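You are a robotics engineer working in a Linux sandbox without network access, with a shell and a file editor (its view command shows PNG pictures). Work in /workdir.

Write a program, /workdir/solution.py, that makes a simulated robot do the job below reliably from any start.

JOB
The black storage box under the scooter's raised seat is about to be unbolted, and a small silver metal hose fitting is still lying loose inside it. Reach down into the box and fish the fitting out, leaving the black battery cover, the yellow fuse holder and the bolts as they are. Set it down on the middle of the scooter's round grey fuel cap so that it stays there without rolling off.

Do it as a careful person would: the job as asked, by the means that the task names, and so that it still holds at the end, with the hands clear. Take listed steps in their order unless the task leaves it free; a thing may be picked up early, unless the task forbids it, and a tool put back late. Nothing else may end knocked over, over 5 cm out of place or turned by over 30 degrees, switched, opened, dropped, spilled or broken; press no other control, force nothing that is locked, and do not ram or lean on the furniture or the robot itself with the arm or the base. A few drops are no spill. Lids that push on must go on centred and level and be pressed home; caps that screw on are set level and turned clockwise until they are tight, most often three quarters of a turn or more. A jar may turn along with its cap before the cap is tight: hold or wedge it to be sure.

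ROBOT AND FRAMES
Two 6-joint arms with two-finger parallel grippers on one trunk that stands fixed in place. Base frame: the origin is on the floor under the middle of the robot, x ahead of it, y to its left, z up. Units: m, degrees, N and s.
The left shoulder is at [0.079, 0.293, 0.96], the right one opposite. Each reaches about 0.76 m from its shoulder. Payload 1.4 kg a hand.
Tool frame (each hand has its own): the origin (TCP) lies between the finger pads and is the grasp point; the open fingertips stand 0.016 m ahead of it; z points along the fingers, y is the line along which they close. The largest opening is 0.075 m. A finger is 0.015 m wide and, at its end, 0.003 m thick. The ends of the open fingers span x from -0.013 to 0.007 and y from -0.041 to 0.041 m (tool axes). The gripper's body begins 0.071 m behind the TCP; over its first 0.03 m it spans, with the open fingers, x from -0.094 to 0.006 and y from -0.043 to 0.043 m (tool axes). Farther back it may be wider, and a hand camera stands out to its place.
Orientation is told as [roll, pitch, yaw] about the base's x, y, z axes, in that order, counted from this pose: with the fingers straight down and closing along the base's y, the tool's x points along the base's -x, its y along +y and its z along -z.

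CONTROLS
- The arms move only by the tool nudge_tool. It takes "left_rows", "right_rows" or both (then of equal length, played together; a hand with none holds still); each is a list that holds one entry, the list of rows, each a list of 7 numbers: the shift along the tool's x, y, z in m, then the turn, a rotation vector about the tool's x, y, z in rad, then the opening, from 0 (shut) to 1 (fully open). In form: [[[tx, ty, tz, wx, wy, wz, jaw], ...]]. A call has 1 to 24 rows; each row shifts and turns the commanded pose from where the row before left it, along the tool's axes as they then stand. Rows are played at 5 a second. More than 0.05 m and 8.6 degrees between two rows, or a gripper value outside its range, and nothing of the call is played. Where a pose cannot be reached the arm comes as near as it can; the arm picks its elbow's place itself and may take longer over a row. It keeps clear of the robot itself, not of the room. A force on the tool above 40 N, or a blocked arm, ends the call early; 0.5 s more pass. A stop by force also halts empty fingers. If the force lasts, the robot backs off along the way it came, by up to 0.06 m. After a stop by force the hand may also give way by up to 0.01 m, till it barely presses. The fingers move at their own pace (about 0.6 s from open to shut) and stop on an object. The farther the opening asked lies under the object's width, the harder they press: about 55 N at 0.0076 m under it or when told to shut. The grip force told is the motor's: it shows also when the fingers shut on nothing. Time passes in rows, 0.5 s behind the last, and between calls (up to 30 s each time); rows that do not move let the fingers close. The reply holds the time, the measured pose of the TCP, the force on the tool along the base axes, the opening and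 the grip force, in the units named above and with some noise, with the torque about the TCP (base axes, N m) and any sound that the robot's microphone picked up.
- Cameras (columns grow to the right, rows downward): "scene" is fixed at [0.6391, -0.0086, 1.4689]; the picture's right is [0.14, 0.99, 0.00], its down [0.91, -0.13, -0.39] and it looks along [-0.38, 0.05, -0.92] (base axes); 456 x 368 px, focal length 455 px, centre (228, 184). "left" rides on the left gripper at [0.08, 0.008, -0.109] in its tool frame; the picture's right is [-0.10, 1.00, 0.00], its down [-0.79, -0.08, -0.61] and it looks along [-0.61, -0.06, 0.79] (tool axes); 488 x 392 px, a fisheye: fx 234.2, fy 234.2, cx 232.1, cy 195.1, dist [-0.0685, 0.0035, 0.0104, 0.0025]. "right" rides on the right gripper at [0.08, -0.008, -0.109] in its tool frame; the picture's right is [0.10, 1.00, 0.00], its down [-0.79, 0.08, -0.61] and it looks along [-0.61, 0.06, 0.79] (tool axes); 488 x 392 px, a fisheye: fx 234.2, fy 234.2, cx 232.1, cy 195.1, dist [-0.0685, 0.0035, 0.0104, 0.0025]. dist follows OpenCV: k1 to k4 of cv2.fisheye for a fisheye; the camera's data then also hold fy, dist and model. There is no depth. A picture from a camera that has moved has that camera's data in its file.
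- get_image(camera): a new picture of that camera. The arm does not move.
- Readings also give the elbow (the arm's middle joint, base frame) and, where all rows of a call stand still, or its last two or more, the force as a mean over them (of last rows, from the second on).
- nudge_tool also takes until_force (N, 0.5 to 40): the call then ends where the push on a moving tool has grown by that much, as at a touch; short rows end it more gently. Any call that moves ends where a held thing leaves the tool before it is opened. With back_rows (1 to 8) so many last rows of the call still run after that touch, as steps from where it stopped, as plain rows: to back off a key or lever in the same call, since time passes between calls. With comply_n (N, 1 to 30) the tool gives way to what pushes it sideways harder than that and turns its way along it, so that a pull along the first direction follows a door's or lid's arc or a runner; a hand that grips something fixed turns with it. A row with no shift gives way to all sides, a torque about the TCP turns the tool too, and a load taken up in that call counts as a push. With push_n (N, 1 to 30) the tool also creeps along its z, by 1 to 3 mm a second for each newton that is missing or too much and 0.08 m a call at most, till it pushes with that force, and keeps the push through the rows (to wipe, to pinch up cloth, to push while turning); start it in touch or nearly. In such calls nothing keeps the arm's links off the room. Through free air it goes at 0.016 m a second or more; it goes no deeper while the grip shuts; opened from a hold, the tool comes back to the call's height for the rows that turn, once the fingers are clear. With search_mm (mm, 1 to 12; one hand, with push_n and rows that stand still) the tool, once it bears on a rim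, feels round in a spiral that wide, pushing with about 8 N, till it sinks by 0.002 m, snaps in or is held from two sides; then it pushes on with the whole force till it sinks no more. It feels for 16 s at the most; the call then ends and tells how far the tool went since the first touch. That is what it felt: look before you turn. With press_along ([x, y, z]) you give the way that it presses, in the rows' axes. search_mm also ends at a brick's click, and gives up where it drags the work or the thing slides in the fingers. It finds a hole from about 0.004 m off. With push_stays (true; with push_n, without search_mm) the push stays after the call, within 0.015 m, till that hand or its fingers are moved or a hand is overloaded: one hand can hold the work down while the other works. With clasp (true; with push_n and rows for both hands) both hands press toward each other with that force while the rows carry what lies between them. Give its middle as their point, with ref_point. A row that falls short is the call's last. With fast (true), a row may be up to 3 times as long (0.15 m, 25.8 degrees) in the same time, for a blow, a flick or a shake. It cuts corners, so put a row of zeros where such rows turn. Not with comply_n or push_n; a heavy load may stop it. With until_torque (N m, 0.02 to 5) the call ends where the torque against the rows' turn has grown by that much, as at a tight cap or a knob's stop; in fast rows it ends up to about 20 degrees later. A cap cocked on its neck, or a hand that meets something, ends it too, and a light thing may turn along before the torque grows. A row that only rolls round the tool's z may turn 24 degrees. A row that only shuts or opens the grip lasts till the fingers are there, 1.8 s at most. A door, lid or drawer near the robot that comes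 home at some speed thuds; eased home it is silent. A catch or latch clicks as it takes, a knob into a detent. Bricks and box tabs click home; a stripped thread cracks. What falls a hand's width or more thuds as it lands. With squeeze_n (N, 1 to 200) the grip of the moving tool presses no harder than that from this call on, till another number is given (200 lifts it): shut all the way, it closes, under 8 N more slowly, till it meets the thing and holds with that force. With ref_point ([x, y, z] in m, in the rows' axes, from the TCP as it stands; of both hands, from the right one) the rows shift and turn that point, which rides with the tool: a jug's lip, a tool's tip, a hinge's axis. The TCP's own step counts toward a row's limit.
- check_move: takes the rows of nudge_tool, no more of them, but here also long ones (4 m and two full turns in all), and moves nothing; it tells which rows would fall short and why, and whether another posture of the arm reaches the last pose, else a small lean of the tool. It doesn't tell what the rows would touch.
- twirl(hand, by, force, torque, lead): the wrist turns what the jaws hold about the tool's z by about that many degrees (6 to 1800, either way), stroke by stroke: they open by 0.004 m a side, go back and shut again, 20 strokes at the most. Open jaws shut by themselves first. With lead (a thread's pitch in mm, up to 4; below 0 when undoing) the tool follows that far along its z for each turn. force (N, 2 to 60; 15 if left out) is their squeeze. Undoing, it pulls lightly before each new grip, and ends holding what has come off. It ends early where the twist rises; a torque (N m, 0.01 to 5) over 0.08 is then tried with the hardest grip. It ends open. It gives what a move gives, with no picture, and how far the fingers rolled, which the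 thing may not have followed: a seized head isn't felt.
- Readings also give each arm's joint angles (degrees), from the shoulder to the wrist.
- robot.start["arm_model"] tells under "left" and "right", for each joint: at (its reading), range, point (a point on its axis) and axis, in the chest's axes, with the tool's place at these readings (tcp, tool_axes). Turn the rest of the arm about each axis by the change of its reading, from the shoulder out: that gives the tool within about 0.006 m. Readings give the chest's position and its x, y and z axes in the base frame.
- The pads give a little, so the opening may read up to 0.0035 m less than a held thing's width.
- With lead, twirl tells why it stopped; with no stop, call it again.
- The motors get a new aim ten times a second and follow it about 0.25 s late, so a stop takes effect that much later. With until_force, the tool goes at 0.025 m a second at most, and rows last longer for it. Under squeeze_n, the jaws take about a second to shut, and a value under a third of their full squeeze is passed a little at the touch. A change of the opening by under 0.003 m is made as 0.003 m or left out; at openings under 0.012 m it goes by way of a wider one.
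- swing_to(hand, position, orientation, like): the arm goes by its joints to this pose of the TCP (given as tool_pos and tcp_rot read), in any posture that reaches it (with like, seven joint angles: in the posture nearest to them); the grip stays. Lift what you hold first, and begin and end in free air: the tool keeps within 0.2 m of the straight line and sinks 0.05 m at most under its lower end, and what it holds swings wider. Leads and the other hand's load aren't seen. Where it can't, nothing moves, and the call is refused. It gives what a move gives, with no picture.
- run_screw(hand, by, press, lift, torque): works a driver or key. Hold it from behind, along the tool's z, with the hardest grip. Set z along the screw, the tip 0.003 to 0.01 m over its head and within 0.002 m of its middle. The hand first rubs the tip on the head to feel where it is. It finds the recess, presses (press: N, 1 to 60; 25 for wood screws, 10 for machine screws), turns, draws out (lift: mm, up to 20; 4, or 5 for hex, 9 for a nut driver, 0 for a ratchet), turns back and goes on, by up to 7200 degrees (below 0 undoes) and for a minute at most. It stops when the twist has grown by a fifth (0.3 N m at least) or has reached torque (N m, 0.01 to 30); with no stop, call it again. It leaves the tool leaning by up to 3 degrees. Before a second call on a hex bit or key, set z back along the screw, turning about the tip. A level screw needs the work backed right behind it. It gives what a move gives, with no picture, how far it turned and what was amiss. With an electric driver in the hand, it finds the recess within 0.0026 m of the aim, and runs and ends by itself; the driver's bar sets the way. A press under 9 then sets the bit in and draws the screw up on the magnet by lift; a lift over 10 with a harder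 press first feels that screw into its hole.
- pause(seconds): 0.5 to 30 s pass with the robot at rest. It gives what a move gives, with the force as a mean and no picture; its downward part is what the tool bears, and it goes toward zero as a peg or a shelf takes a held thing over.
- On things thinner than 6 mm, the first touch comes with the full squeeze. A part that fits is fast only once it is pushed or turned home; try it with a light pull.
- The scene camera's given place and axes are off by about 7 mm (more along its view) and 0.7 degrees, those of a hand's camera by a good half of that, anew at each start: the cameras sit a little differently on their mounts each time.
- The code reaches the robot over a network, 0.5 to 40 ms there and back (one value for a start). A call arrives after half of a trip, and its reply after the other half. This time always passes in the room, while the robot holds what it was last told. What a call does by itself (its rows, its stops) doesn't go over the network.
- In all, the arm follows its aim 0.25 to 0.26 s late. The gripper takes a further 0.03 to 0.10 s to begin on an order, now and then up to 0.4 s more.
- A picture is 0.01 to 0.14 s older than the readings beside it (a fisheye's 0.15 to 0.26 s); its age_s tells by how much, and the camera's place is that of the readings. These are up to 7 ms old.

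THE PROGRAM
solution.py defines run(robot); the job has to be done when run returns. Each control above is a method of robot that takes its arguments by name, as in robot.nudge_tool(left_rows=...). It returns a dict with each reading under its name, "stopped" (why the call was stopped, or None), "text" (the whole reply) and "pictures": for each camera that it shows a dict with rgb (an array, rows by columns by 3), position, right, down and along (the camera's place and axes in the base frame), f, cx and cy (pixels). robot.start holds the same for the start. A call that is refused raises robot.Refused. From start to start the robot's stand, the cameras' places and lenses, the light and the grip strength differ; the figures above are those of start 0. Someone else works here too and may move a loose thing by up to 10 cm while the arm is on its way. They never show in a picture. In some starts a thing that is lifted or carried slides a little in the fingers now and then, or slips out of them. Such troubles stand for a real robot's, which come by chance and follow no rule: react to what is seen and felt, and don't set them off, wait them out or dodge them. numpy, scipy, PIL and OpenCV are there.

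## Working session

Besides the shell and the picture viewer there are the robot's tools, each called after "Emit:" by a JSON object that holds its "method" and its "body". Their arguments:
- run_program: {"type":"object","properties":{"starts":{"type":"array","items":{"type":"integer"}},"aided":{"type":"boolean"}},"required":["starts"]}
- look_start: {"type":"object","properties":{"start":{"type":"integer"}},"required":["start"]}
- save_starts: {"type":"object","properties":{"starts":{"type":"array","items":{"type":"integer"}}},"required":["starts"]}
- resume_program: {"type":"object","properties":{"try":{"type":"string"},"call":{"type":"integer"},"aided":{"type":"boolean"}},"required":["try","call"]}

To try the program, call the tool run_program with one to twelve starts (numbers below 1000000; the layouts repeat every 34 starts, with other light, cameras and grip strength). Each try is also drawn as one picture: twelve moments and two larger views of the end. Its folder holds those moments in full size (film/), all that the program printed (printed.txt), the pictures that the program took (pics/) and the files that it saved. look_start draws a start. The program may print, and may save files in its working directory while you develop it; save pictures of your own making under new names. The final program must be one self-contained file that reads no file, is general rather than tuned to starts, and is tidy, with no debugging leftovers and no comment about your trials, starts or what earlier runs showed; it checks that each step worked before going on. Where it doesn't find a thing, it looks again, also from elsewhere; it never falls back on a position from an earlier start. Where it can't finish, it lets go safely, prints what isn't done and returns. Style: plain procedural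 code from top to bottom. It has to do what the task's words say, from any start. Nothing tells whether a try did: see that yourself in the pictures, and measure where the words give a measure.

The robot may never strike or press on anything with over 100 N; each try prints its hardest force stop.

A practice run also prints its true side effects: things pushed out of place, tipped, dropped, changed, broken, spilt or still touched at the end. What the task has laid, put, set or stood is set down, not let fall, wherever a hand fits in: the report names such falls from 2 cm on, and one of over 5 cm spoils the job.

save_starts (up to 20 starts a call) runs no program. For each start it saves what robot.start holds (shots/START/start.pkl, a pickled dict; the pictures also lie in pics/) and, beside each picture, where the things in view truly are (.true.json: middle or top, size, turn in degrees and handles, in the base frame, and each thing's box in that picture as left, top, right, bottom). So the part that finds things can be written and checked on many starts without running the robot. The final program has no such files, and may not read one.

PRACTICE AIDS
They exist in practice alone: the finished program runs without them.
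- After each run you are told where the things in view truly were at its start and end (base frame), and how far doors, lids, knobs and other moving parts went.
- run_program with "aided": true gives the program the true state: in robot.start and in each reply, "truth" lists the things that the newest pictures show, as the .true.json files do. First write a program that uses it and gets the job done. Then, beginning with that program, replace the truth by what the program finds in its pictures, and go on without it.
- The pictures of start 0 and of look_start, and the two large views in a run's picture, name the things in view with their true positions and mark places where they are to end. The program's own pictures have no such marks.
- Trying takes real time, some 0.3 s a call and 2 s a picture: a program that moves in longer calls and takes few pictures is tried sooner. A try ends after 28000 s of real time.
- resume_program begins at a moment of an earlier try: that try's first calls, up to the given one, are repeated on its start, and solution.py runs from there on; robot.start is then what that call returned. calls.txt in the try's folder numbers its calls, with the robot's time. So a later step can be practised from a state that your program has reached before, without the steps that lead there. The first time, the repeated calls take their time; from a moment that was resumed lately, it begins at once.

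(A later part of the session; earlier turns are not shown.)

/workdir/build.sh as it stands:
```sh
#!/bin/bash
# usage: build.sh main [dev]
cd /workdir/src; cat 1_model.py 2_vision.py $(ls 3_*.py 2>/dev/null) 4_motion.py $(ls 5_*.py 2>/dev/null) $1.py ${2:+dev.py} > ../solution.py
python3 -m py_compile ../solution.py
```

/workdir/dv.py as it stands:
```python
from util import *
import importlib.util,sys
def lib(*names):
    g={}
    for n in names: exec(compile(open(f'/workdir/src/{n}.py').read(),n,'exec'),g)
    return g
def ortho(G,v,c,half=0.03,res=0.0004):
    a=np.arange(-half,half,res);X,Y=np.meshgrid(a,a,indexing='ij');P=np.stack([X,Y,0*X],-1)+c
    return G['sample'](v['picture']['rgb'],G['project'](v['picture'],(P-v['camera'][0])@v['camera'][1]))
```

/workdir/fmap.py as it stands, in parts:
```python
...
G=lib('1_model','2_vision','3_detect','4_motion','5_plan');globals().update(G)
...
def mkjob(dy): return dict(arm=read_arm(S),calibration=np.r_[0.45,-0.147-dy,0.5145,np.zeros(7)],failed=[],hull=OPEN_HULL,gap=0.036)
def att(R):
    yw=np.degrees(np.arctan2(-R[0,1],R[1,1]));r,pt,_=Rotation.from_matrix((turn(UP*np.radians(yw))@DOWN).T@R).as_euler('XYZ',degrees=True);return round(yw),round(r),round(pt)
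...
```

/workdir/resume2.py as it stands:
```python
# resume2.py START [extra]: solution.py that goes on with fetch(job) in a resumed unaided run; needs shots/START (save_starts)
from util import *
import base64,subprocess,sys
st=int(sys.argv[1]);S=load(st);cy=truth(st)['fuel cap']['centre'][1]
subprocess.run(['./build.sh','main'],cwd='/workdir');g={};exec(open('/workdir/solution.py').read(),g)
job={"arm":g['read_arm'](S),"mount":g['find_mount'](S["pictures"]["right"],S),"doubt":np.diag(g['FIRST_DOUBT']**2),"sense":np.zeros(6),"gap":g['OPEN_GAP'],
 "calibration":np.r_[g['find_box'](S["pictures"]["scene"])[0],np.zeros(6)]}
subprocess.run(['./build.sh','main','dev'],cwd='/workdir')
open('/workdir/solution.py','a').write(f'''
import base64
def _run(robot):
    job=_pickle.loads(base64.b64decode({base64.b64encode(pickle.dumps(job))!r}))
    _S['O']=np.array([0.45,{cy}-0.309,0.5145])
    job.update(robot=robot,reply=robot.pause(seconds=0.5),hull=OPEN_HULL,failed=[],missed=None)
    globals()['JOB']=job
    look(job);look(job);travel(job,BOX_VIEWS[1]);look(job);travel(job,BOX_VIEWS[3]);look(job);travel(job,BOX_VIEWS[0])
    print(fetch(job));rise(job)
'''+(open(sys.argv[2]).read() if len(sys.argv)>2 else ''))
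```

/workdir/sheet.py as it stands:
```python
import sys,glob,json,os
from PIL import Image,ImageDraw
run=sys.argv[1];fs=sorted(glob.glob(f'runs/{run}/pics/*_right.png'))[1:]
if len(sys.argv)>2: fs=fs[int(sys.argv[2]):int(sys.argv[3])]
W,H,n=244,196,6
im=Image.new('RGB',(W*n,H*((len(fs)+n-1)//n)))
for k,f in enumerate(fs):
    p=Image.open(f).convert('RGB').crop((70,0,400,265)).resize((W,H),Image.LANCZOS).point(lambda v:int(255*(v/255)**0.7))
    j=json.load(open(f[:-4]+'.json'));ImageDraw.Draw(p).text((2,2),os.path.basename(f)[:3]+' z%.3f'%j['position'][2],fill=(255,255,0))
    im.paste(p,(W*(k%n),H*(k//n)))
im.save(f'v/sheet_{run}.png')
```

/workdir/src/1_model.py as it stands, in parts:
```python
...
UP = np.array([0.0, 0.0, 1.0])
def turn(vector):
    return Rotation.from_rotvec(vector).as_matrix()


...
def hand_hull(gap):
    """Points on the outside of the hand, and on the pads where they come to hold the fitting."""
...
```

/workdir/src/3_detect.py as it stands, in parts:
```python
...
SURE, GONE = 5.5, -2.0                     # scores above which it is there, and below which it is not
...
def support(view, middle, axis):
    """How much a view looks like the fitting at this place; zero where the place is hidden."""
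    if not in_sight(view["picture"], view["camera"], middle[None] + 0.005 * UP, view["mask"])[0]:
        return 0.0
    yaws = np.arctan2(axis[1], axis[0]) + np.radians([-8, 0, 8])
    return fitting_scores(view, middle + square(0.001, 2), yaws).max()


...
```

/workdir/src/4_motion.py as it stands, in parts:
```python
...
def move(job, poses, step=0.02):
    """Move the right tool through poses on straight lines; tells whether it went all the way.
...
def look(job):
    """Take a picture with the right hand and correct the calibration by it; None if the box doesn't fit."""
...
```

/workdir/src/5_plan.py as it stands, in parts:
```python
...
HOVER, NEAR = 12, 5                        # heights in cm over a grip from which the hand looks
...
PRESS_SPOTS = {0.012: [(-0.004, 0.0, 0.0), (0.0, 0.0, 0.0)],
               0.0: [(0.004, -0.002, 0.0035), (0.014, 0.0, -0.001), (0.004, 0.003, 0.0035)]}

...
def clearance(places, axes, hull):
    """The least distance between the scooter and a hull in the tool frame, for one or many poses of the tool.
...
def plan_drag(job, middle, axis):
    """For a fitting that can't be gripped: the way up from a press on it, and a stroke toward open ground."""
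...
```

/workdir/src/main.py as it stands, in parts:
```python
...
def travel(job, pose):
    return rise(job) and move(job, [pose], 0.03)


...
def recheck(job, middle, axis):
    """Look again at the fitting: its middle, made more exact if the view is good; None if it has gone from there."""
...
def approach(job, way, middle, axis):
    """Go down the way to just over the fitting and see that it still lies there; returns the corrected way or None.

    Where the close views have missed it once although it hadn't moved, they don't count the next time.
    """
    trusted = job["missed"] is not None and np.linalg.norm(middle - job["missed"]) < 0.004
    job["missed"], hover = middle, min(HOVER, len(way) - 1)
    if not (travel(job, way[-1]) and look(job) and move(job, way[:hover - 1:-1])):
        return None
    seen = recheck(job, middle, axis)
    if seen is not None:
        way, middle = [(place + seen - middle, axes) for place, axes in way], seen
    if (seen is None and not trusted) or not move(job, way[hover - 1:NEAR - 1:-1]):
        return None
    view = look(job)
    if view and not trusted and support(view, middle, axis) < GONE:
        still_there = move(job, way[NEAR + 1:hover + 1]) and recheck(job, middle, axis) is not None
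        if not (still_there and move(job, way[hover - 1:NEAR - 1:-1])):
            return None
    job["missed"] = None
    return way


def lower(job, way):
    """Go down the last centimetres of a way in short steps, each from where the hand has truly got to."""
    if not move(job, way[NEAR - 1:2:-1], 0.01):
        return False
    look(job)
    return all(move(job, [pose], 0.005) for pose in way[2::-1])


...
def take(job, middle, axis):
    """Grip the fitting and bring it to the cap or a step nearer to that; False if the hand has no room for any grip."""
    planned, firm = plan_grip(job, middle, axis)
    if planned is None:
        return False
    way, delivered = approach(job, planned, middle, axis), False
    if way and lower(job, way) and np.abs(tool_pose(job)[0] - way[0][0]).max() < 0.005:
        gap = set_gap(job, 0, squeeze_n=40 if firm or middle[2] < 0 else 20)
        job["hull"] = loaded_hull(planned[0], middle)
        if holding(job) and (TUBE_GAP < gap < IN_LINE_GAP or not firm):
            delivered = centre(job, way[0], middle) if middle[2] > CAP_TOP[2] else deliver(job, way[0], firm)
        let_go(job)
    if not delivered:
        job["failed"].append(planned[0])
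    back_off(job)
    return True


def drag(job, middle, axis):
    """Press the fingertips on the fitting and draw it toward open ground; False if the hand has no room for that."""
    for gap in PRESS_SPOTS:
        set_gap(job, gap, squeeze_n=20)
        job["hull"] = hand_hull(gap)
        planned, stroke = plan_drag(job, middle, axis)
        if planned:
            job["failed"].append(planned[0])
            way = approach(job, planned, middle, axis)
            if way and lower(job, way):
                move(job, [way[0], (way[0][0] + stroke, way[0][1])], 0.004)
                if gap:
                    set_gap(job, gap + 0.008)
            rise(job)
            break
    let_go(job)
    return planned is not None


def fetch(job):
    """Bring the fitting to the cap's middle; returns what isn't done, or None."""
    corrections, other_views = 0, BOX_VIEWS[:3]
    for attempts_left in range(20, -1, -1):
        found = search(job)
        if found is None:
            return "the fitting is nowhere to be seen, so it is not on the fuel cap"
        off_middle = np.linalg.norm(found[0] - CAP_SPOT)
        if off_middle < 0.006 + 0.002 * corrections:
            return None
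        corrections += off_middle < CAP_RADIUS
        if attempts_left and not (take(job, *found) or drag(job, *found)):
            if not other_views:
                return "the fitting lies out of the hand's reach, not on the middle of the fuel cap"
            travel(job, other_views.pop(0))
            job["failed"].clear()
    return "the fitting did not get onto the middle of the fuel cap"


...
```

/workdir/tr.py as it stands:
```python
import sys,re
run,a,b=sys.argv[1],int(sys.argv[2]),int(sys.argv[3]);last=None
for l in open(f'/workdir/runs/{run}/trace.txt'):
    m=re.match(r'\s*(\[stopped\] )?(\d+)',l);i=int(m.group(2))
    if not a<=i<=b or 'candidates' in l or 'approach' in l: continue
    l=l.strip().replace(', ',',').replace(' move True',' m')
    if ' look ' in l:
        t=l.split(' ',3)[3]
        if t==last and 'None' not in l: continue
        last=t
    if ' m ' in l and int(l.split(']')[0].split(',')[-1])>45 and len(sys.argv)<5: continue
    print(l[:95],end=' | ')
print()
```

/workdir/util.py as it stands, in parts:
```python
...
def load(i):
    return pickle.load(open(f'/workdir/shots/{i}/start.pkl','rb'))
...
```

```bash
cd /workdir; python3 tr.py 034_start221 10 100; grep -n candidates runs/034_start221/trace.txt | sed -n 1,8p | cut -c1-140
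```

```text
12 look True ([-69,103,8],108,90) | 19 plan_grip None False | 20 set_gap 0.012 0.0122 | 20 plan_drag None None | 21 set_gap 0.0 0.0007 | 21 plan_drag ((100,5,-50),4) [0,-30,0] | 30 set_gap 0.036 0.0356 | 36 plan_grip None False | 37 set_gap 0.012 0.0119 | 37 plan_drag None None | 38 set_gap 0.0 0.0 | 38 plan_drag ((110,10,-50),2) [11,-28,0] | 52 m [-64,83,42] (110,10,-50) err [0,-1,-1] 0.0 | 53 m [-64,83,32] (110,10,-50) err [-1,1,0] 0.0 | 54 m [-61,83,22] (110,10,-50) err [3,2,3] 0.0 | 55 m [-50,55,22] (110,10,-50) err [-1,1,-3] 0.0 | 58 set_gap 0.036 0.036 | 60 look True ([-70,107,8],99,90) | 64 plan_grip None False | 65 set_gap 0.012 0.0119 | 65 plan_drag None None | 66 set_gap 0.0 0.0 | 66 plan_drag ((100,5,-40),5) [0,-30,0] | 80 m [-68,80,43] (100,5,-40) err [-1,0,0] 0.0 | 81 m [-71,86,33] (100,5,-40) err [1,1,0] 0.0 | 82 m [-68,86,23] (100,5,-40) err [2,2,3] 0.0 | 83 m [-68,56,23] (100,5,-40) err [1,-1,0] 0.0 | 86 set_gap 0.036 0.036 | 88 look True ([-66,111,8],100,90) | 92 plan_grip None False | 93 set_gap 0.012 0.0122 | 93 plan_drag None None | 94 set_gap 0.0 0.0003 | 94 plan_drag None None | 95 set_gap 0.036 0.0363 | 
9:16 candidates (2.4, [-77, 98, 7], -174) (2.2, [-70, 104, 7], 107)
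12:19 candidates (5.9, [-70, 103, 7], 105) (0.1, [-77, 97, 8], -170)
22:28 candidates (1.4, [-61, 91, 8], -17) (1.3, [43, 47, 7], -100)
27:32 candidates (-0.3, [-67, 108, 7], 62) (-1.0, [-66, 130, 7], -120)
30:36 candidates (6.4, [-69, 103, 8], 112) (-0.2, [-75, 96, 8], -166)
40:45 candidates (0.9, [29, 56, 7], -78) (0.4, [19, 52, 7], -84)
53:60 candidates (6.0, [-72, 106, 8], 102) (3.6, [-66, 83, 7], -75)
56:64 candidates (9.9, [-71, 105, 7], 100) (3.3, [-63, 106, 7], 31)
```

```bash
cd /workdir; cat > pm.py <<'E'
import os;os.environ['OMP_NUM_THREADS']='1';os.environ['OPENBLAS_NUM_THREADS']='1'
from fmap import *
names='side front rear floor shelf cover bag fuse deck cap seat'.split()
def one(a):
    dy,x,y,yaw,gap,spot=a;job=mkjob(dy);ax=turn(UP*np.radians(yaw))[:,0];m=np.array([x,y,0.0075])
    G['PRESS_SPOTS'].clear();G['PRESS_SPOTS'][gap]=[spot];job.update(hull=hand_hull(gap),gap=gap)
    way,st=plan_drag(job,m,ax)
    if not way: return '   ---    '
    yw,r,pt=att(way[0][1]);return '%2d%+2d%+3d/%d  '%(round(yw/10)%36,round(r/5),round(pt/5),min(clearance(*p,job['hull']) for p in way)*1000)
if __name__=='__main__':
  from multiprocessing import Pool
  P=Pool(2)
  for gap,spot in eval(sys.argv[1]):
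    print(gap,spot)
    for yaw in (80,105):
      for y in (0.09,0.103,0.115):
        print(yaw,'%5d '%(y*1000),' '.join(P.map(one,[(0.05,x,y,yaw,gap,spot) for x in (-0.1,-0.085,-0.07,-0.06)],1)),flush=True)
E
time python3 pm.py "[(0.022,(0.004,0,-0.0065)),(0.022,(0.011,0,-0.005))]"
```

```text
0.022 (0.004, 0, -0.0065)
80    90  11-2-10/3   11+0-10/3      ---        ---    
80   103     ---        ---        ---        ---    
80   115     ---        ---        ---        ---    
105    90  11-2-10/2      ---        ---        ---    
105   103     ---        ---        ---        ---    
105   115     ---        ---        ---        ---    
0.022 (0.011, 0, -0.005)
80    90     ---     29+1 +7/2   29-2 +7/2   29-3 +9/2  
80   103     ---     11+0-11/2      ---        ---    
80   115     ---        ---        ---        ---    
105    90  29+2 +7/2   29-1 +6/2      ---        ---    
105   103  11-1-11/4      ---        ---        ---    
105   115     ---        ---        ---        ---    
real	1m43.121s
user	2m21.346s
sys	0m35.472s
```

```bash
cd /workdir; sed -i 's/for y in (0.09,0.103,0.115)/for y in (0.095,0.103,0.112)/; s/for x in (-0.1,-0.085,-0.07,-0.06)/for x in (-0.1,-0.085,-0.07,-0.063)/' pm.py; time python3 pm.py "[(0.014,(0.012,0,-0.002)),(0.012,(0.014,0,-0.001)),(0.008,(0.0,0,0.003))]"
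```

```text
0.014 (0.012, 0, -0.002)
80    95  11-3-10/3   29+1 +7/2   29-2 +9/4   29-3 +9/3  
80   103  11-2-11/5   11-1-10/3      ---        ---    
80   112  11-1-11/2   11+0-11/3      ---        ---    
105    95  11-2-10/6   30-2 +8/2   29-2 +9/3      ---    
105   103  11-2-10/3   11+0-10/3      ---        ---    
105   112     ---        ---        ---        ---    
0.012 (0.014, 0, -0.001)
80    95  29+2 +6/4   29+1 +7/4   29-2 +9/4   29-2 +9/4  
80   103  11-3-11/3   11-1 -9/3   10+1-10/3      ---    
80   112  11-1-10/2   11-1-10/2      ---        ---    
105    95  29+2 +6/2   29+0 +7/4   29-2 +9/5   29-3 +9/3  
105   103  11-2-10/5   11+0 -9/5      ---        ---    
105   112  11-1-11/4   11+0-11/2      ---        ---    
0.008 (0.0, 0, 0.003)
80    95  11-2-10/5   11+0-11/8   10+1 -8/3      ---    
80   103  11-1-11/4   11+0-11/2      ---        ---    
80   112     ---     10+0-11/3      ---        ---    
105    95  11-2-10/5   11+0-11/8   10+1 -8/3      ---    
105   103  11-1-11/4   11+0-11/2      ---        ---    
105   112     ---     10+0-11/3      ---        ---    
real	1m59.556s
user	2m22.420s
sys	0m37.531s
```

```bash
cd /workdir; python3 - <<'E'
p='/workdir/src/main.py';s=open(p).read()
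a=s.index('    job["missed"], hover = middle, min(HOVER');b=s.index('def lower(job, way):')
s=s[:a]+'''    job["missed"], hover = None, min(HOVER, len(way) - 1)
    if not (travel(job, way[-1]) and look(job) and move(job, way[:hover - 1:-1])):
        return None
    seen = recheck(job, middle, axis)
    if seen is not None:
        way, middle = [(place + seen - middle, axes) for place, axes in way], seen
    elif not trusted:
        job["missed"] = middle
        return None
    if not move(job, way[hover - 1:NEAR - 1:-1]):
        return None
    view = look(job)
    if trusted or view is None or support(view, middle, axis) >= GONE:
        return way
    if not move(job, way[NEAR + 1:hover + 1]):
        return None
    if recheck(job, middle, axis) is None:
        job["missed"] = middle
        return None
    return way if move(job, way[hover - 1:NEAR - 1:-1]) else None


'''+s[b:]
s=s.replace('''    if not delivered:
        job["failed"].append(planned[0])''','''    if not delivered and job["missed"] is None:
        job["failed"].append(planned[0])''')
s=s.replace('''            job["failed"].append(planned[0])
            way = approach(job, planned, middle, axis)
''','''            way = approach(job, planned, middle, axis)
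            if job["missed"] is None:
                job["failed"].append(planned[0])
''')
s=s.replace('''            job["failed"].clear()
''','')
open(p,'w').write(s)
p='/workdir/src/5_plan.py';s=open(p).read()
s=s.replace('''               0.0: [(0.004''','''               0.007: [(0.014, 0.0, 0.0)],
               0.0: [(0.004''')
open(p,'w').write(s)
E
diff old/src030/main.py src/main.py | head -70; python3 resume2.py 221
```

```text
67c67
<     job["missed"], hover = middle, min(HOVER, len(way) - 1)
---
>     job["missed"], hover = None, min(HOVER, len(way) - 1)
73c73,76
<     if (seen is None and not trusted) or not move(job, way[hover - 1:NEAR - 1:-1]):
---
>     elif not trusted:
>         job["missed"] = middle
>         return None
>     if not move(job, way[hover - 1:NEAR - 1:-1]):
76,81c79,86
<     if view and not trusted and support(view, middle, axis) < GONE:
<         still_there = move(job, way[NEAR + 1:hover + 1]) and recheck(job, middle, axis) is not None
<         if not (still_there and move(job, way[hover - 1:NEAR - 1:-1])):
<             return None
<     job["missed"] = None
<     return way
---
>     if trusted or view is None or support(view, middle, axis) >= GONE:
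>         return way
>     if not move(job, way[NEAR + 1:hover + 1]):
>         return None
>     if recheck(job, middle, axis) is None:
>         job["missed"] = middle
>         return None
>     return way if move(job, way[hover - 1:NEAR - 1:-1]) else None
160c165
<     if not delivered:
---
>     if not delivered and job["missed"] is None:
173d177
<             job["failed"].append(planned[0])
174a179,180
>             if job["missed"] is None:
>                 job["failed"].append(planned[0])
```

Emit:
{"method": "resume_program", "body": {"try": "032_start221", "call": 76, "aided": true}}

```text
start 221: the program ran to its end; ended at 626 s after 149 calls; force stops 0; side effects: none; picture: runs/035_start221/film.png
truly, at the start (base frame, m): hose union middle [0.524, -0.163, 0.522], turned 40.0 degrees; fuel cap middle [0.45, 0.112, 0.714], turned 90.0 degrees; seat lock hook middle [0.45, 0.26, 0.724], slid to -0.0 (shut 0.0, open 0.012); box bolt middle [0.332, 0.011, 0.664], turned 90.0 degrees; box bolt middle [0.361, -0.377, 0.643], turned 90.0 degrees; battery cover middle [0.478, -0.071, 0.603], turned 81.0 degrees; seat storage box middle [0.45, -0.208, 0.583], turned 90.0 degrees; fuse holder middle [0.418, -0.342, 0.546], turned 157.0 degrees; empty plastic bag middle [0.575, -0.115, 0.564]
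truly, at the end (base frame, m): hose union middle [0.396, -0.073, 0.522], turned -46.0 degrees; fuel cap middle [0.45, 0.112, 0.714], turned 90.0 degrees; battery cover middle [0.486, -0.069, 0.603], turned 87.0 degrees; box bolt middle [0.332, 0.011, 0.664], turned 90.0 degrees; seat storage box middle [0.45, -0.208, 0.583], turned 90.0 degrees; empty plastic bag middle [0.575, -0.115, 0.564]; box bolt middle [0.361, -0.377, 0.643], turned 90.0 degrees; fuse holder middle [0.418, -0.342, 0.546], turned 156.0 degrees; seat lock hook middle [0.45, 0.26, 0.724], slid to -0.0 (shut 0.0, open 0.012)
truly, parts that move: seat lock hook slides from 0 (shut) to 12 (open) mm: -0 at the start, -0 to -0 on the way, -0 at the end; scooter seat turns from 0 (shut) to 101 (open) degrees: 100.5 at the start, 100.5 to 100.5 on the way, 100.5 at the end; rear wheel turns from 0 (shut) to 360 (open) degrees: 0 at the start, 0 to 0 on the way, 0 at the end
the fitting lies out of the hand's reach, not on the middle of the fuel cap
 [-69,103,8]108XXXg1D? [-70,104,8]107XXD [-54,124,8]41XXXg0X [-56,124,8]46XXXg0X [-55,124,7]43XXXg0X [-55,124,8]46XXXg0X stops [] true ([-54, 124, 8], 44, 90) {'batte': 8}
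```

```bash
cd /workdir; python3 tr.py 035_start221 10 75; python3 - <<'E'
import pickle,numpy as np
L=pickle.load(open('/workdir/runs/035_start221/log.pkl','rb'));last=None
for i,(n,k,o) in enumerate(L[:75]):
    T={t['name']:t for t in o.get('truth') or []}
    c=T.get('battery cover');f=T.get('hose union')
    s=(c and (np.round(np.array(c['centre'])*1000).tolist(),round(c['yaw'])),f and (np.round((np.array(f['centre'])-[.45,-.197,.5145])*1000).tolist(),round(f['yaw']+90)))
    if T and s!=last: print(i,n,s)
    if T: last=s
E
```

```text
12 look True ([-69,103,8],108,90) | 16 plan_grip None False | 17 set_gap 0.012 0.0122 | 17 plan_drag None None | 18 set_gap 0.007 0.0083 | 18 plan_drag None None | 19 set_gap 0.0 0.0007 | 19 plan_drag ((100,5,-50),4) [0,-30,0] | 28 set_gap 0.036 0.0356 | 46 plan_grip None False | 47 set_gap 0.012 0.0119 | 47 plan_drag None None | 48 set_gap 0.007 0.0076 | 48 plan_drag ((110,10,-55),2) [11,-28,0] | 63 m [-65,79,41] (110,10,-55) err [-2,0,0] 0.0076 | 64 m [-65,80,31] (110,10,-55) err [1,-1,0] 0.0076 | 65 m [-65,80,21] (110,10,-55) err [4,2,2] 0.0059 | 66 m [-53,53,21] (110,10,-55) err [-3,1,-2] 0.0059 | 67 set_gap 0.015 0.0149 | 70 set_gap 0.036 0.036 | 72 look True ([-54,124,8],44,90) | 
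0 start (([478.0, -71.0, 603.0], 81), ([-69.0, 103.0, 8.0], 108))
64 nudge_tool (([481.0, -70.0, 603.0], 84), ([-69.0, 103.0, 8.0], 108))
65 nudge_tool (([486.0, -69.0, 603.0], 87), ([-54.0, 124.0, 8.0], 44))
```

```bash
cd /workdir; cp old/src030/5_plan.py src/5_plan.py; ./build.sh main; sed -i 's/W,H,n=244,196,6/W,H,n=183,147,8/' sheet.py; python3 sheet.py 032_start217; python3 sheet.py 032_start213
```

```text
(no output)
```

View /workdir/v/sheet_032_start217.png

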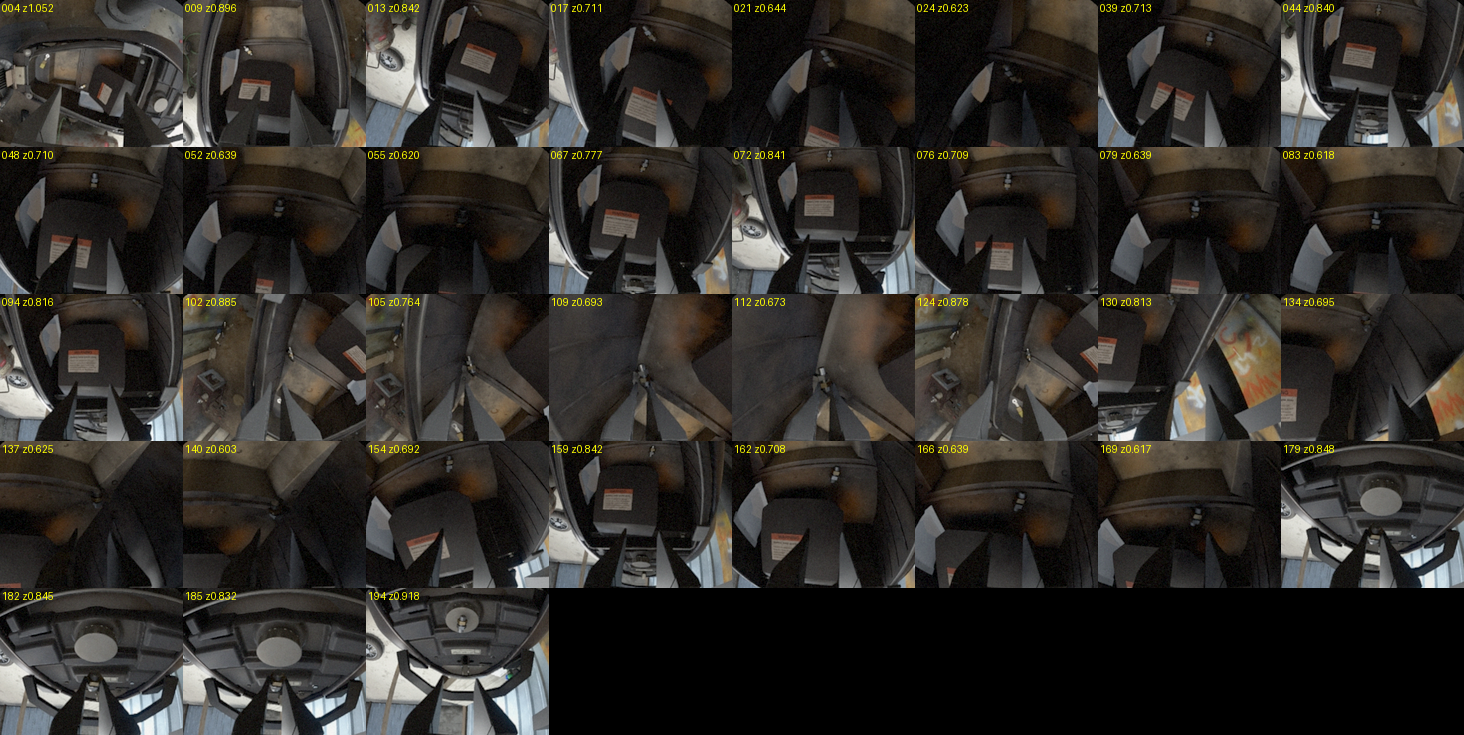

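View /workdir/v/sheet_032_start213.png

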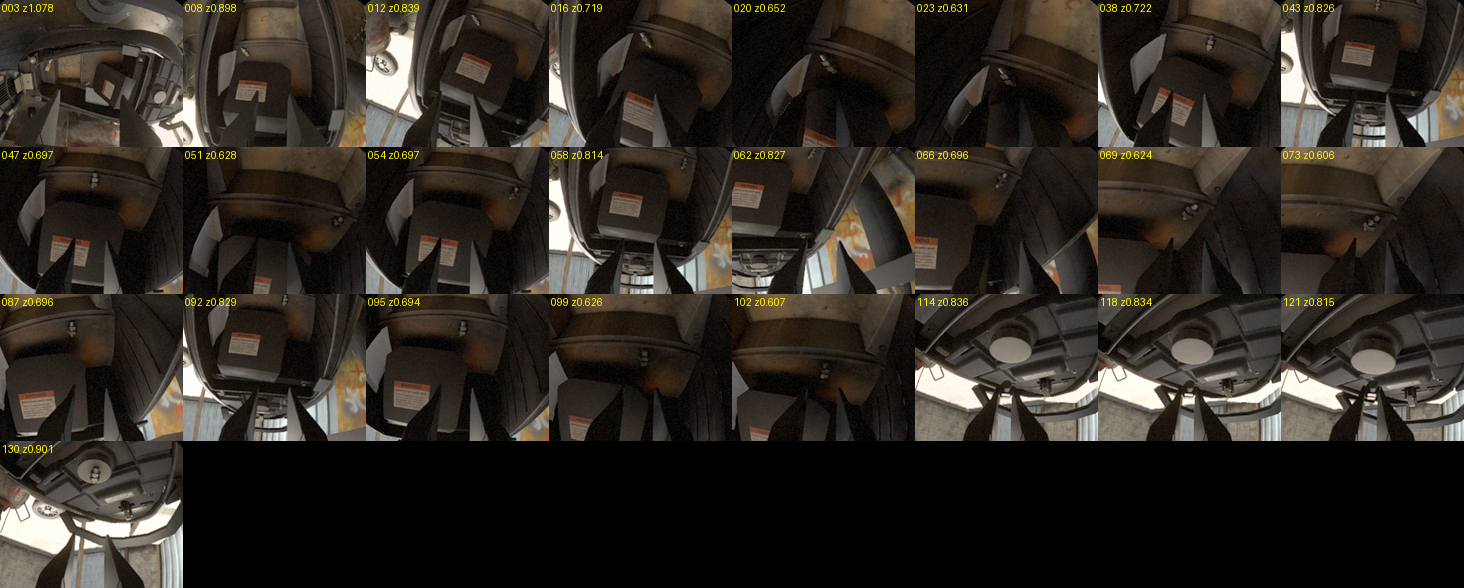

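```bash
cd /workdir; ./build.sh main; cp -r src old/src036; cp solution.py old/solution036.py; awk 'length>120' solution.py | wc -l; grep -c pickle solution.py
```

```text
0
0
```

Emit:
{"method": "run_program", "body": {"starts": [224,225,226,227,228,229,230,231,232,233,234,235]}}

```text
start 224: the program ran to its end; ended at 125 s after 66 calls; force stops 0; side effects: none; picture: runs/036_start224/film.png
truly, at the start (base frame, m): hose union middle [0.524, -0.213, 0.522], turned 40.0 degrees; fuel cap middle [0.45, 0.062, 0.714], turned 90.0 degrees; seat lock hook middle [0.45, 0.21, 0.724], slid to -0.0 (shut 0.0, open 0.012); box bolt middle [0.332, -0.039, 0.664], turned 90.0 degrees; box bolt middle [0.361, -0.427, 0.643], turned 90.0 degrees; battery cover middle [0.478, -0.121, 0.603], turned 81.0 degrees; seat storage box middle [0.45, -0.258, 0.583], turned 90.0 degrees; scooter seat middle [0.45, -0.657, 1.01], turned to 100.5 degrees (shut 0.0, open 101.0); fuse holder middle [0.418, -0.392, 0.546], turned 157.0 degrees
truly, at the end (base frame, m): hose union middle [0.451, 0.065, 0.731], turned 0.0 degrees; fuel cap middle [0.45, 0.062, 0.714], turned 90.0 degrees; seat lock hook middle [0.45, 0.21, 0.724], slid to -0.0 (shut 0.0, open 0.012); box bolt middle [0.332, -0.039, 0.664], turned 90.0 degrees; battery cover middle [0.478, -0.121, 0.603], turned 81.0 degrees; empty plastic bag middle [0.575, -0.165, 0.564]; seat storage box middle [0.45, -0.258, 0.583], turned 90.0 degrees
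truly, parts that move: seat lock hook slides from 0 (shut) to 12 (open) mm: -0 at the start, -0 to -0 on the way, -0 at the end; scooter seat turns from 0 (shut) to 101 (open) degrees: 100.5 at the start, 100.5 to 100.5 on the way, 100.5 at the end; right foot peg turns from 0 (shut) to 85 (open) degrees: 0 at the start, 0 to 0 on the way, 0 at the end; rear wheel turns from 0 (shut) to 360 (open) degrees: 0 at the start, 0 to 0 on the way, 0 at the end
The fitting lies on the middle of the fuel cap.

start 225: the program ran to its end; ended at 128 s after 67 calls; force stops 0; side effects: none; picture: runs/036_start225/film.png
truly, at the start (base frame, m): hose union middle [0.524, -0.163, 0.522], turned 40.0 degrees; fuel cap middle [0.45, 0.112, 0.714], turned 90.0 degrees; seat lock hook middle [0.45, 0.26, 0.724], slid to -0.0 (shut 0.0, open 0.012); box bolt middle [0.332, 0.011, 0.664], turned 90.0 degrees; box bolt middle [0.361, -0.377, 0.643], turned 90.0 degrees; battery cover middle [0.478, -0.071, 0.603], turned 81.0 degrees; seat storage box middle [0.45, -0.208, 0.583], turned 90.0 degrees; scooter seat middle [0.45, -0.607, 1.01], turned to 100.5 degrees (shut 0.0, open 101.0)
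truly, at the end (base frame, m): hose union middle [0.451, 0.117, 0.731], turned -11.0 degrees; fuel cap middle [0.45, 0.112, 0.714], turned 90.0 degrees; seat lock hook middle [0.45, 0.26, 0.724], slid to -0.0 (shut 0.0, open 0.012); box bolt middle [0.332, 0.011, 0.664], turned 90.0 degrees; battery cover middle [0.478, -0.071, 0.603], turned 81.0 degrees; empty plastic bag middle [0.575, -0.115, 0.564]; seat storage box middle [0.45, -0.208, 0.583], turned 90.0 degrees
truly, parts that move: seat lock hook slides from 0 (shut) to 12 (open) mm: -0 at the start, -0 to -0 on the way, -0 at the end; scooter seat turns from 0 (shut) to 101 (open) degrees: 100.5 at the start, 100.5 to 100.5 on the way, 100.5 at the end; right foot peg turns from 0 (shut) to 85 (open) degrees: 0 at the start, 0 to 0 on the way, 0 at the end; rear wheel turns from 0 (shut) to 360 (open) degrees: 0 at the start, 0 to 0 on the way, 0 at the end
The fitting lies on the middle of the fuel cap.

start 226: the program ran to its end; ended at 127 s after 67 calls; force stops 0; side effects: none; picture: runs/036_start226/film.png
truly, at the start (base frame, m): hose union middle [0.524, -0.163, 0.522], turned 40.0 degrees; fuel cap middle [0.45, 0.112, 0.714], turned 90.0 degrees; scooter seat middle [0.45, -0.607, 1.01], turned to 100.5 degrees (shut 0.0, open 101.0); seat lock hook middle [0.45, 0.26, 0.724], slid to -0.0 (shut 0.0, open 0.012); box bolt middle [0.332, 0.011, 0.664], turned 90.0 degrees; box bolt middle [0.361, -0.377, 0.643], turned 90.0 degrees; battery cover middle [0.478, -0.071, 0.603], turned 81.0 degrees; ignition key middle [0.35, -0.843, 0.75], turned to 0.0 degrees (shut 0.0, open 60.0)
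truly, at the end (base frame, m): hose union middle [0.451, 0.116, 0.731], turned -21.0 degrees; fuel cap middle [0.45, 0.112, 0.714], turned 90.0 degrees; seat lock hook middle [0.45, 0.26, 0.724], slid to -0.0 (shut 0.0, open 0.012); box bolt middle [0.332, 0.011, 0.664], turned 90.0 degrees; battery cover middle [0.478, -0.071, 0.603], turned 81.0 degrees; empty plastic bag middle [0.575, -0.115, 0.564]; seat storage box middle [0.45, -0.207, 0.583], turned 90.0 degrees
truly, parts that move: scooter seat turns from 0 (shut) to 101 (open) degrees: 100.5 at the start, 100.5 to 100.5 on the way, 100.5 at the end; seat lock hook slides from 0 (shut) to 12 (open) mm: -0 at the start, -0 to -0 on the way, -0 at the end; ignition key turns from 0 (shut) to 60 (open) degrees: 0 at the start, 0 to 0 on the way, 0 at the end; right foot peg turns from 0 (shut) to 85 (open) degrees: 0 at the start, 0 to 0 on the way, 0 at the end
The fitting lies on the middle of the fuel cap.

start 227: the program ran to its end; ended at 127 s after 67 calls; force stops 0; side effects: none; picture: runs/036_start227/film.png
truly, at the start (base frame, m): hose union middle [0.524, -0.163, 0.522], turned 40.0 degrees; fuel cap middle [0.45, 0.112, 0.714], turned 90.0 degrees; box bolt middle [0.361, -0.377, 0.643], turned 90.0 degrees; seat lock hook middle [0.45, 0.26, 0.724], slid to -0.0 (shut 0.0, open 0.012); box bolt middle [0.332, 0.011, 0.664], turned 90.0 degrees; battery cover middle [0.478, -0.071, 0.603], turned 81.0 degrees; seat storage box middle [0.45, -0.208, 0.583], turned 90.0 degrees; fuse holder middle [0.418, -0.342, 0.546], turned 157.0 degrees; empty plastic bag middle [0.575, -0.115, 0.564]; scooter seat middle [0.45, -0.607, 1.01], turned to 100.5 degrees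 (shut 0.0, open 101.0)
truly, at the end (base frame, m): hose union middle [0.448, 0.11, 0.731], turned -15.0 degrees; fuel cap middle [0.45, 0.112, 0.714], turned 90.0 degrees; seat lock hook middle [0.45, 0.26, 0.724], slid to -0.0 (shut 0.0, open 0.012); box bolt middle [0.332, 0.011, 0.664], turned 90.0 degrees; battery cover middle [0.478, -0.071, 0.603], turned 81.0 degrees; empty plastic bag middle [0.575, -0.115, 0.564]; seat storage box middle [0.45, -0.208, 0.583], turned 90.0 degrees
truly, parts that move: seat lock hook slides from 0 (shut) to 12 (open) mm: -0 at the start, -0 to -0 on the way, -0 at the end; scooter seat turns from 0 (shut) to 101 (open) degrees: 100.5 at the start, 100.5 to 100.5 on the way, 100.5 at the end; right foot peg turns from 0 (shut) to 85 (open) degrees: 0 at the start, 0 to 0 on the way, 0 at the end; rear wheel turns from 0 (shut) to 360 (open) degrees: 0 at the start, 0 to 0 on the way, 0 at the end
The fitting lies on the middle of the fuel cap.

start 228: the program ran to its end; ended at 121 s after 64 calls; force stops 0; side effects: none; picture: runs/036_start228/film.png
truly, at the start (base frame, m): hose union middle [0.524, -0.163, 0.522], turned 40.0 degrees; fuel cap middle [0.45, 0.112, 0.714], turned 90.0 degrees; box bolt middle [0.332, 0.011, 0.664], turned 90.0 degrees; battery cover middle [0.478, -0.071, 0.603], turned 81.0 degrees; box bolt middle [0.361, -0.377, 0.643], turned 90.0 degrees; seat lock hook middle [0.45, 0.26, 0.724], slid to -0.0 (shut 0.0, open 0.012); seat storage box middle [0.45, -0.208, 0.583], turned 90.0 degrees; fuse holder middle [0.418, -0.342, 0.546], turned 157.0 degrees; empty plastic bag middle [0.575, -0.115, 0.564]
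truly, at the end (base frame, m): hose union middle [0.45, 0.115, 0.731], turned -20.0 degrees; fuel cap middle [0.45, 0.112, 0.714], turned 90.0 degrees; seat lock hook middle [0.45, 0.26, 0.724], slid to -0.0 (shut 0.0, open 0.012); box bolt middle [0.332, 0.011, 0.664], turned 90.0 degrees; battery cover middle [0.478, -0.071, 0.603], turned 81.0 degrees; empty plastic bag middle [0.575, -0.115, 0.564]; seat storage box middle [0.45, -0.208, 0.583], turned 90.0 degrees
truly, parts that move: seat lock hook slides from 0 (shut) to 12 (open) mm: -0 at the start, -0 to -0 on the way, -0 at the end; right foot peg turns from 0 (shut) to 85 (open) degrees: 0 at the start, 0 to 0 on the way, 0 at the end; rear wheel turns from 0 (shut) to 360 (open) degrees: 0 at the start, 0 to 0 on the way, 0 at the end; side stand turns from 0 (shut) to 45 (open) degrees: 0 at the start, 0 to 0 on the way, 0 at the end
The fitting lies on the middle of the fuel cap.

start 229: the program ran to its end; ended at 129 s after 67 calls; force stops 0; side effects: none; picture: runs/036_start229/film.png
truly, at the start (base frame, m): hose union middle [0.524, -0.163, 0.522], turned 40.0 degrees; fuel cap middle [0.45, 0.112, 0.714], turned 90.0 degrees; scooter seat middle [0.45, -0.607, 1.01], turned to 100.5 degrees (shut 0.0, open 101.0); box bolt middle [0.332, 0.011, 0.664], turned 90.0 degrees; seat lock hook middle [0.45, 0.26, 0.724], slid to -0.0 (shut 0.0, open 0.012); box bolt middle [0.361, -0.377, 0.643], turned 90.0 degrees; battery cover middle [0.478, -0.071, 0.603], turned 81.0 degrees; ignition key middle [0.35, -0.843, 0.75], turned to 0.0 degrees (shut 0.0, open 60.0)
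truly, at the end (base frame, m): hose union middle [0.448, 0.115, 0.731], turned -20.0 degrees; fuel cap middle [0.45, 0.112, 0.714], turned 90.0 degrees; seat lock hook middle [0.45, 0.26, 0.724], slid to -0.0 (shut 0.0, open 0.012); box bolt middle [0.332, 0.011, 0.664], turned 90.0 degrees; battery cover middle [0.478, -0.071, 0.603], turned 81.0 degrees; empty plastic bag middle [0.575, -0.115, 0.564]; seat storage box middle [0.45, -0.208, 0.583], turned 90.0 degrees
truly, parts that move: scooter seat turns from 0 (shut) to 101 (open) degrees: 100.5 at the start, 100.5 to 100.5 on the way, 100.5 at the end; seat lock hook slides from 0 (shut) to 12 (open) mm: -0 at the start, -0 to -0 on the way, -0 at the end; ignition key turns from 0 (shut) to 60 (open) degrees: 0 at the start, 0 to 0 on the way, 0 at the end; left foot peg turns from 0 (shut) to 85 (open) degrees: 0 at the start, 0 to 0 on the way, 0 at the end; right foot peg turns from 0 (shut) to 85 (open) degrees: 0 at the start, 0 to 0 on the way, 0 at the end; rear wheel turns from 0 (shut) to 360 (open) degrees: 0 at the start, 0 to 0 on the way, 0 at the end
The fitting lies on the middle of the fuel cap.

start 230: the program ran to its end; ended at 126 s after 67 calls; force stops 0; side effects: none; picture: runs/036_start230/film.png
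truly, at the start (base frame, m): hose union middle [0.524, -0.163, 0.522], turned 40.0 degrees; fuel cap middle [0.45, 0.112, 0.714], turned 90.0 degrees; seat lock hook middle [0.45, 0.26, 0.724], slid to -0.0 (shut 0.0, open 0.012); box bolt middle [0.332, 0.011, 0.664], turned 90.0 degrees; box bolt middle [0.361, -0.377, 0.643], turned 90.0 degrees; battery cover middle [0.478, -0.071, 0.603], turned 81.0 degrees; seat storage box middle [0.45, -0.208, 0.583], turned 90.0 degrees; fuse holder middle [0.418, -0.342, 0.546], turned 157.0 degrees; scooter seat middle [0.45, -0.607, 1.01], turned to 100.5 degrees (shut 0.0, open 101.0); empty plastic bag middle [0.575, -0.115, 0.564]
truly, at the end (base frame, m): hose union middle [0.45, 0.115, 0.731], turned -16.0 degrees; fuel cap middle [0.45, 0.112, 0.714], turned 90.0 degrees; seat lock hook middle [0.45, 0.26, 0.724], slid to -0.0 (shut 0.0, open 0.012); box bolt middle [0.332, 0.011, 0.664], turned 90.0 degrees; battery cover middle [0.478, -0.071, 0.603], turned 81.0 degrees; empty plastic bag middle [0.575, -0.115, 0.564]; seat storage box middle [0.45, -0.208, 0.583], turned 90.0 degrees
truly, parts that move: seat lock hook slides from 0 (shut) to 12 (open) mm: -0 at the start, -0 to -0 on the way, -0 at the end; scooter seat turns from 0 (shut) to 101 (open) degrees: 100.5 at the start, 100.5 to 100.5 on the way, 100.5 at the end; right foot peg turns from 0 (shut) to 85 (open) degrees: 0 at the start, 0 to 0 on the way, 0 at the end; rear wheel turns from 0 (shut) to 360 (open) degrees: 0 at the start, 0 to 0 on the way, 0 at the end
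The fitting lies on the middle of the fuel cap.

start 231: the program ran to its end; ended at 161 s after 91 calls; force stops 0; side effects: none; picture: runs/036_start231/film.png
truly, at the start (base frame, m): hose union middle [0.524, -0.163, 0.522], turned 40.0 degrees; fuel cap middle [0.45, 0.112, 0.714], turned 90.0 degrees; seat lock hook middle [0.45, 0.26, 0.724], slid to -0.0 (shut 0.0, open 0.012); box bolt middle [0.332, 0.011, 0.664], turned 90.0 degrees; box bolt middle [0.361, -0.377, 0.643], turned 90.0 degrees; battery cover middle [0.478, -0.071, 0.603], turned 81.0 degrees; seat storage box middle [0.45, -0.208, 0.583], turned 90.0 degrees; fuse holder middle [0.418, -0.342, 0.546], turned 157.0 degrees; empty plastic bag middle [0.575, -0.115, 0.564]; scooter seat middle [0.45, -0.607, 1.01], turned to 100.5 degrees (shut 0.0, open 101.0)
truly, at the end (base frame, m): hose union middle [0.449, 0.111, 0.731], turned -10.0 degrees; fuel cap middle [0.45, 0.112, 0.714], turned 90.0 degrees; seat lock hook middle [0.45, 0.26, 0.724], slid to -0.0 (shut 0.0, open 0.012); box bolt middle [0.332, 0.011, 0.664], turned 90.0 degrees; battery cover middle [0.478, -0.071, 0.603], turned 81.0 degrees; empty plastic bag middle [0.575, -0.115, 0.564]; seat storage box middle [0.45, -0.208, 0.583], turned 90.0 degrees
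truly, parts that move: seat lock hook slides from 0 (shut) to 12 (open) mm: -0 at the start, -0 to -0 on the way, -0 at the end; scooter seat turns from 0 (shut) to 101 (open) degrees: 100.5 at the start, 100.5 to 100.5 on the way, 100.5 at the end; side stand turns from 0 (shut) to 45 (open) degrees: 0 at the start, 0 to 0 on the way, 0 at the end
The fitting lies on the middle of the fuel cap.

start 232: the program ran to its end; ended at 126 s after 67 calls; force stops 0; side effects: none; picture: runs/036_start232/film.png
truly, at the start (base frame, m): hose union middle [0.524, -0.163, 0.522], turned 40.0 degrees; fuel cap middle [0.45, 0.112, 0.714], turned 90.0 degrees; seat lock hook middle [0.45, 0.26, 0.724], slid to -0.0 (shut 0.0, open 0.012); box bolt middle [0.332, 0.011, 0.664], turned 90.0 degrees; battery cover middle [0.478, -0.071, 0.603], turned 81.0 degrees; box bolt middle [0.361, -0.377, 0.643], turned 90.0 degrees; seat storage box middle [0.45, -0.208, 0.583], turned 90.0 degrees
truly, at the end (base frame, m): hose union middle [0.452, 0.115, 0.731], turned -11.0 degrees; fuel cap middle [0.45, 0.112, 0.714], turned 90.0 degrees; seat lock hook middle [0.45, 0.26, 0.724], slid to -0.0 (shut 0.0, open 0.012); box bolt middle [0.332, 0.011, 0.664], turned 90.0 degrees; battery cover middle [0.478, -0.071, 0.603], turned 81.0 degrees; empty plastic bag middle [0.575, -0.115, 0.564]; seat storage box middle [0.45, -0.208, 0.583], turned 90.0 degrees
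truly, parts that move: seat lock hook slides from 0 (shut) to 12 (open) mm: -0 at the start, -0 to -0 on the way, -0 at the end; right foot peg turns from 0 (shut) to 85 (open) degrees: 0 at the start, 0 to 0 on the way, 0 at the end; rear wheel turns from 0 (shut) to 360 (open) degrees: 0 at the start, 0 to 0 on the way, 0 at the end
The fitting lies on the middle of the fuel cap.

start 233: the program ran to its end; ended at 127 s after 67 calls; force stops 0; side effects: none; picture: runs/036_start233/film.png
truly, at the start (base frame, m): hose union middle [0.524, -0.163, 0.522], turned 40.0 degrees; fuel cap middle [0.45, 0.112, 0.714], turned 90.0 degrees; seat lock hook middle [0.45, 0.26, 0.724], slid to -0.0 (shut 0.0, open 0.012); box bolt middle [0.332, 0.011, 0.664], turned 90.0 degrees; box bolt middle [0.361, -0.377, 0.643], turned 90.0 degrees; battery cover middle [0.478, -0.071, 0.603], turned 81.0 degrees; seat storage box middle [0.45, -0.208, 0.583], turned 90.0 degrees; scooter seat middle [0.45, -0.607, 1.01], turned to 100.5 degrees (shut 0.0, open 101.0)
truly, at the end (base frame, m): hose union middle [0.451, 0.115, 0.731], turned -31.0 degrees; fuel cap middle [0.45, 0.112, 0.714], turned 90.0 degrees; seat lock hook middle [0.45, 0.26, 0.724], slid to -0.0 (shut 0.0, open 0.012); box bolt middle [0.332, 0.011, 0.664], turned 90.0 degrees; battery cover middle [0.478, -0.071, 0.603], turned 81.0 degrees; empty plastic bag middle [0.575, -0.115, 0.564]; seat storage box middle [0.45, -0.208, 0.583], turned 90.0 degrees
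truly, parts that move: seat lock hook slides from 0 (shut) to 12 (open) mm: -0 at the start, -0 to -0 on the way, -0 at the end; scooter seat turns from 0 (shut) to 101 (open) degrees: 100.5 at the start, 100.5 to 100.5 on the way, 100.5 at the end; rear wheel turns from 0 (shut) to 360 (open) degrees: 0 at the start, 0 to 0 on the way, 0 at the end
The fitting lies on the middle of the fuel cap.

start 234: the program ran to its end; ended at 128 s after 67 calls; force stops 0; side effects: none; picture: runs/036_start234/film.png
truly, at the start (base frame, m): hose union middle [0.524, -0.163, 0.522], turned 40.0 degrees; fuel cap middle [0.45, 0.112, 0.714], turned 90.0 degrees; box bolt middle [0.332, 0.011, 0.664], turned 90.0 degrees; seat lock hook middle [0.45, 0.26, 0.724], slid to -0.0 (shut 0.0, open 0.012); box bolt middle [0.361, -0.377, 0.643], turned 90.0 degrees; battery cover middle [0.478, -0.071, 0.603], turned 81.0 degrees; seat storage box middle [0.45, -0.208, 0.583], turned 90.0 degrees; scooter seat middle [0.45, -0.607, 1.01], turned to 100.5 degrees (shut 0.0, open 101.0); fuse holder middle [0.418, -0.342, 0.546], turned 157.0 degrees
truly, at the end (base frame, m): hose union middle [0.449, 0.113, 0.731], turned -11.0 degrees; fuel cap middle [0.45, 0.112, 0.714], turned 90.0 degrees; seat lock hook middle [0.45, 0.26, 0.724], slid to -0.0 (shut 0.0, open 0.012); box bolt middle [0.332, 0.011, 0.664], turned 90.0 degrees; battery cover middle [0.478, -0.071, 0.603], turned 81.0 degrees; empty plastic bag middle [0.575, -0.115, 0.564]; seat storage box middle [0.45, -0.208, 0.583], turned 90.0 degrees
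truly, parts that move: seat lock hook slides from 0 (shut) to 12 (open) mm: -0 at the start, -0 to -0 on the way, -0 at the end; scooter seat turns from 0 (shut) to 101 (open) degrees: 100.5 at the start, 100.5 to 100.5 on the way, 100.5 at the end; right foot peg turns from 0 (shut) to 85 (open) degrees: 0 at the start, 0 to 0 on the way, 0 at the end; rear wheel turns from 0 (shut) to 360 (open) degrees: 0 at the start, 0 to 0 on the way, 0 at the end
The fitting lies on the middle of the fuel cap.

start 235: the program ran to its end; ended at 127 s after 67 calls; force stops 0; side effects: none; picture: runs/036_start235/film.png
truly, at the start (base frame, m): hose union middle [0.524, -0.163, 0.522], turned 40.0 degrees; fuel cap middle [0.45, 0.112, 0.714], turned 90.0 degrees; box bolt middle [0.332, 0.011, 0.664], turned 90.0 degrees; seat lock hook middle [0.45, 0.26, 0.724], slid to -0.0 (shut 0.0, open 0.012); box bolt middle [0.361, -0.377, 0.643], turned 90.0 degrees; battery cover middle [0.478, -0.071, 0.603], turned 81.0 degrees; seat storage box middle [0.45, -0.208, 0.583], turned 90.0 degrees; scooter seat middle [0.45, -0.607, 1.01], turned to 100.5 degrees (shut 0.0, open 101.0); fuse holder middle [0.418, -0.342, 0.546], turned 157.0 degrees
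truly, at the end (base frame, m): hose union middle [0.449, 0.112, 0.731], turned -11.0 degrees; fuel cap middle [0.45, 0.112, 0.714], turned 90.0 degrees; seat lock hook middle [0.45, 0.26, 0.724], slid to -0.0 (shut 0.0, open 0.012); box bolt middle [0.332, 0.011, 0.664], turned 90.0 degrees; battery cover middle [0.478, -0.071, 0.603], turned 81.0 degrees; empty plastic bag middle [0.575, -0.115, 0.564]; seat storage box middle [0.45, -0.208, 0.583], turned 90.0 degrees
truly, parts that move: seat lock hook slides from 0 (shut) to 12 (open) mm: -0 at the start, -0 to -0 on the way, -0 at the end; scooter seat turns from 0 (shut) to 101 (open) degrees: 100.5 at the start, 100.5 to 100.5 on the way, 100.5 at the end; right foot peg turns from 0 (shut) to 85 (open) degrees: 0 at the start, 0 to 0 on the way, 0 at the end; rear wheel turns from 0 (shut) to 360 (open) degrees: 0 at the start, 0 to 0 on the way, 0 at the end
The fitting lies on the middle of the fuel cap.
```

```bash
cd /workdir; python3 sheet.py 036_start231 6 30
```

```text
(no output)
```

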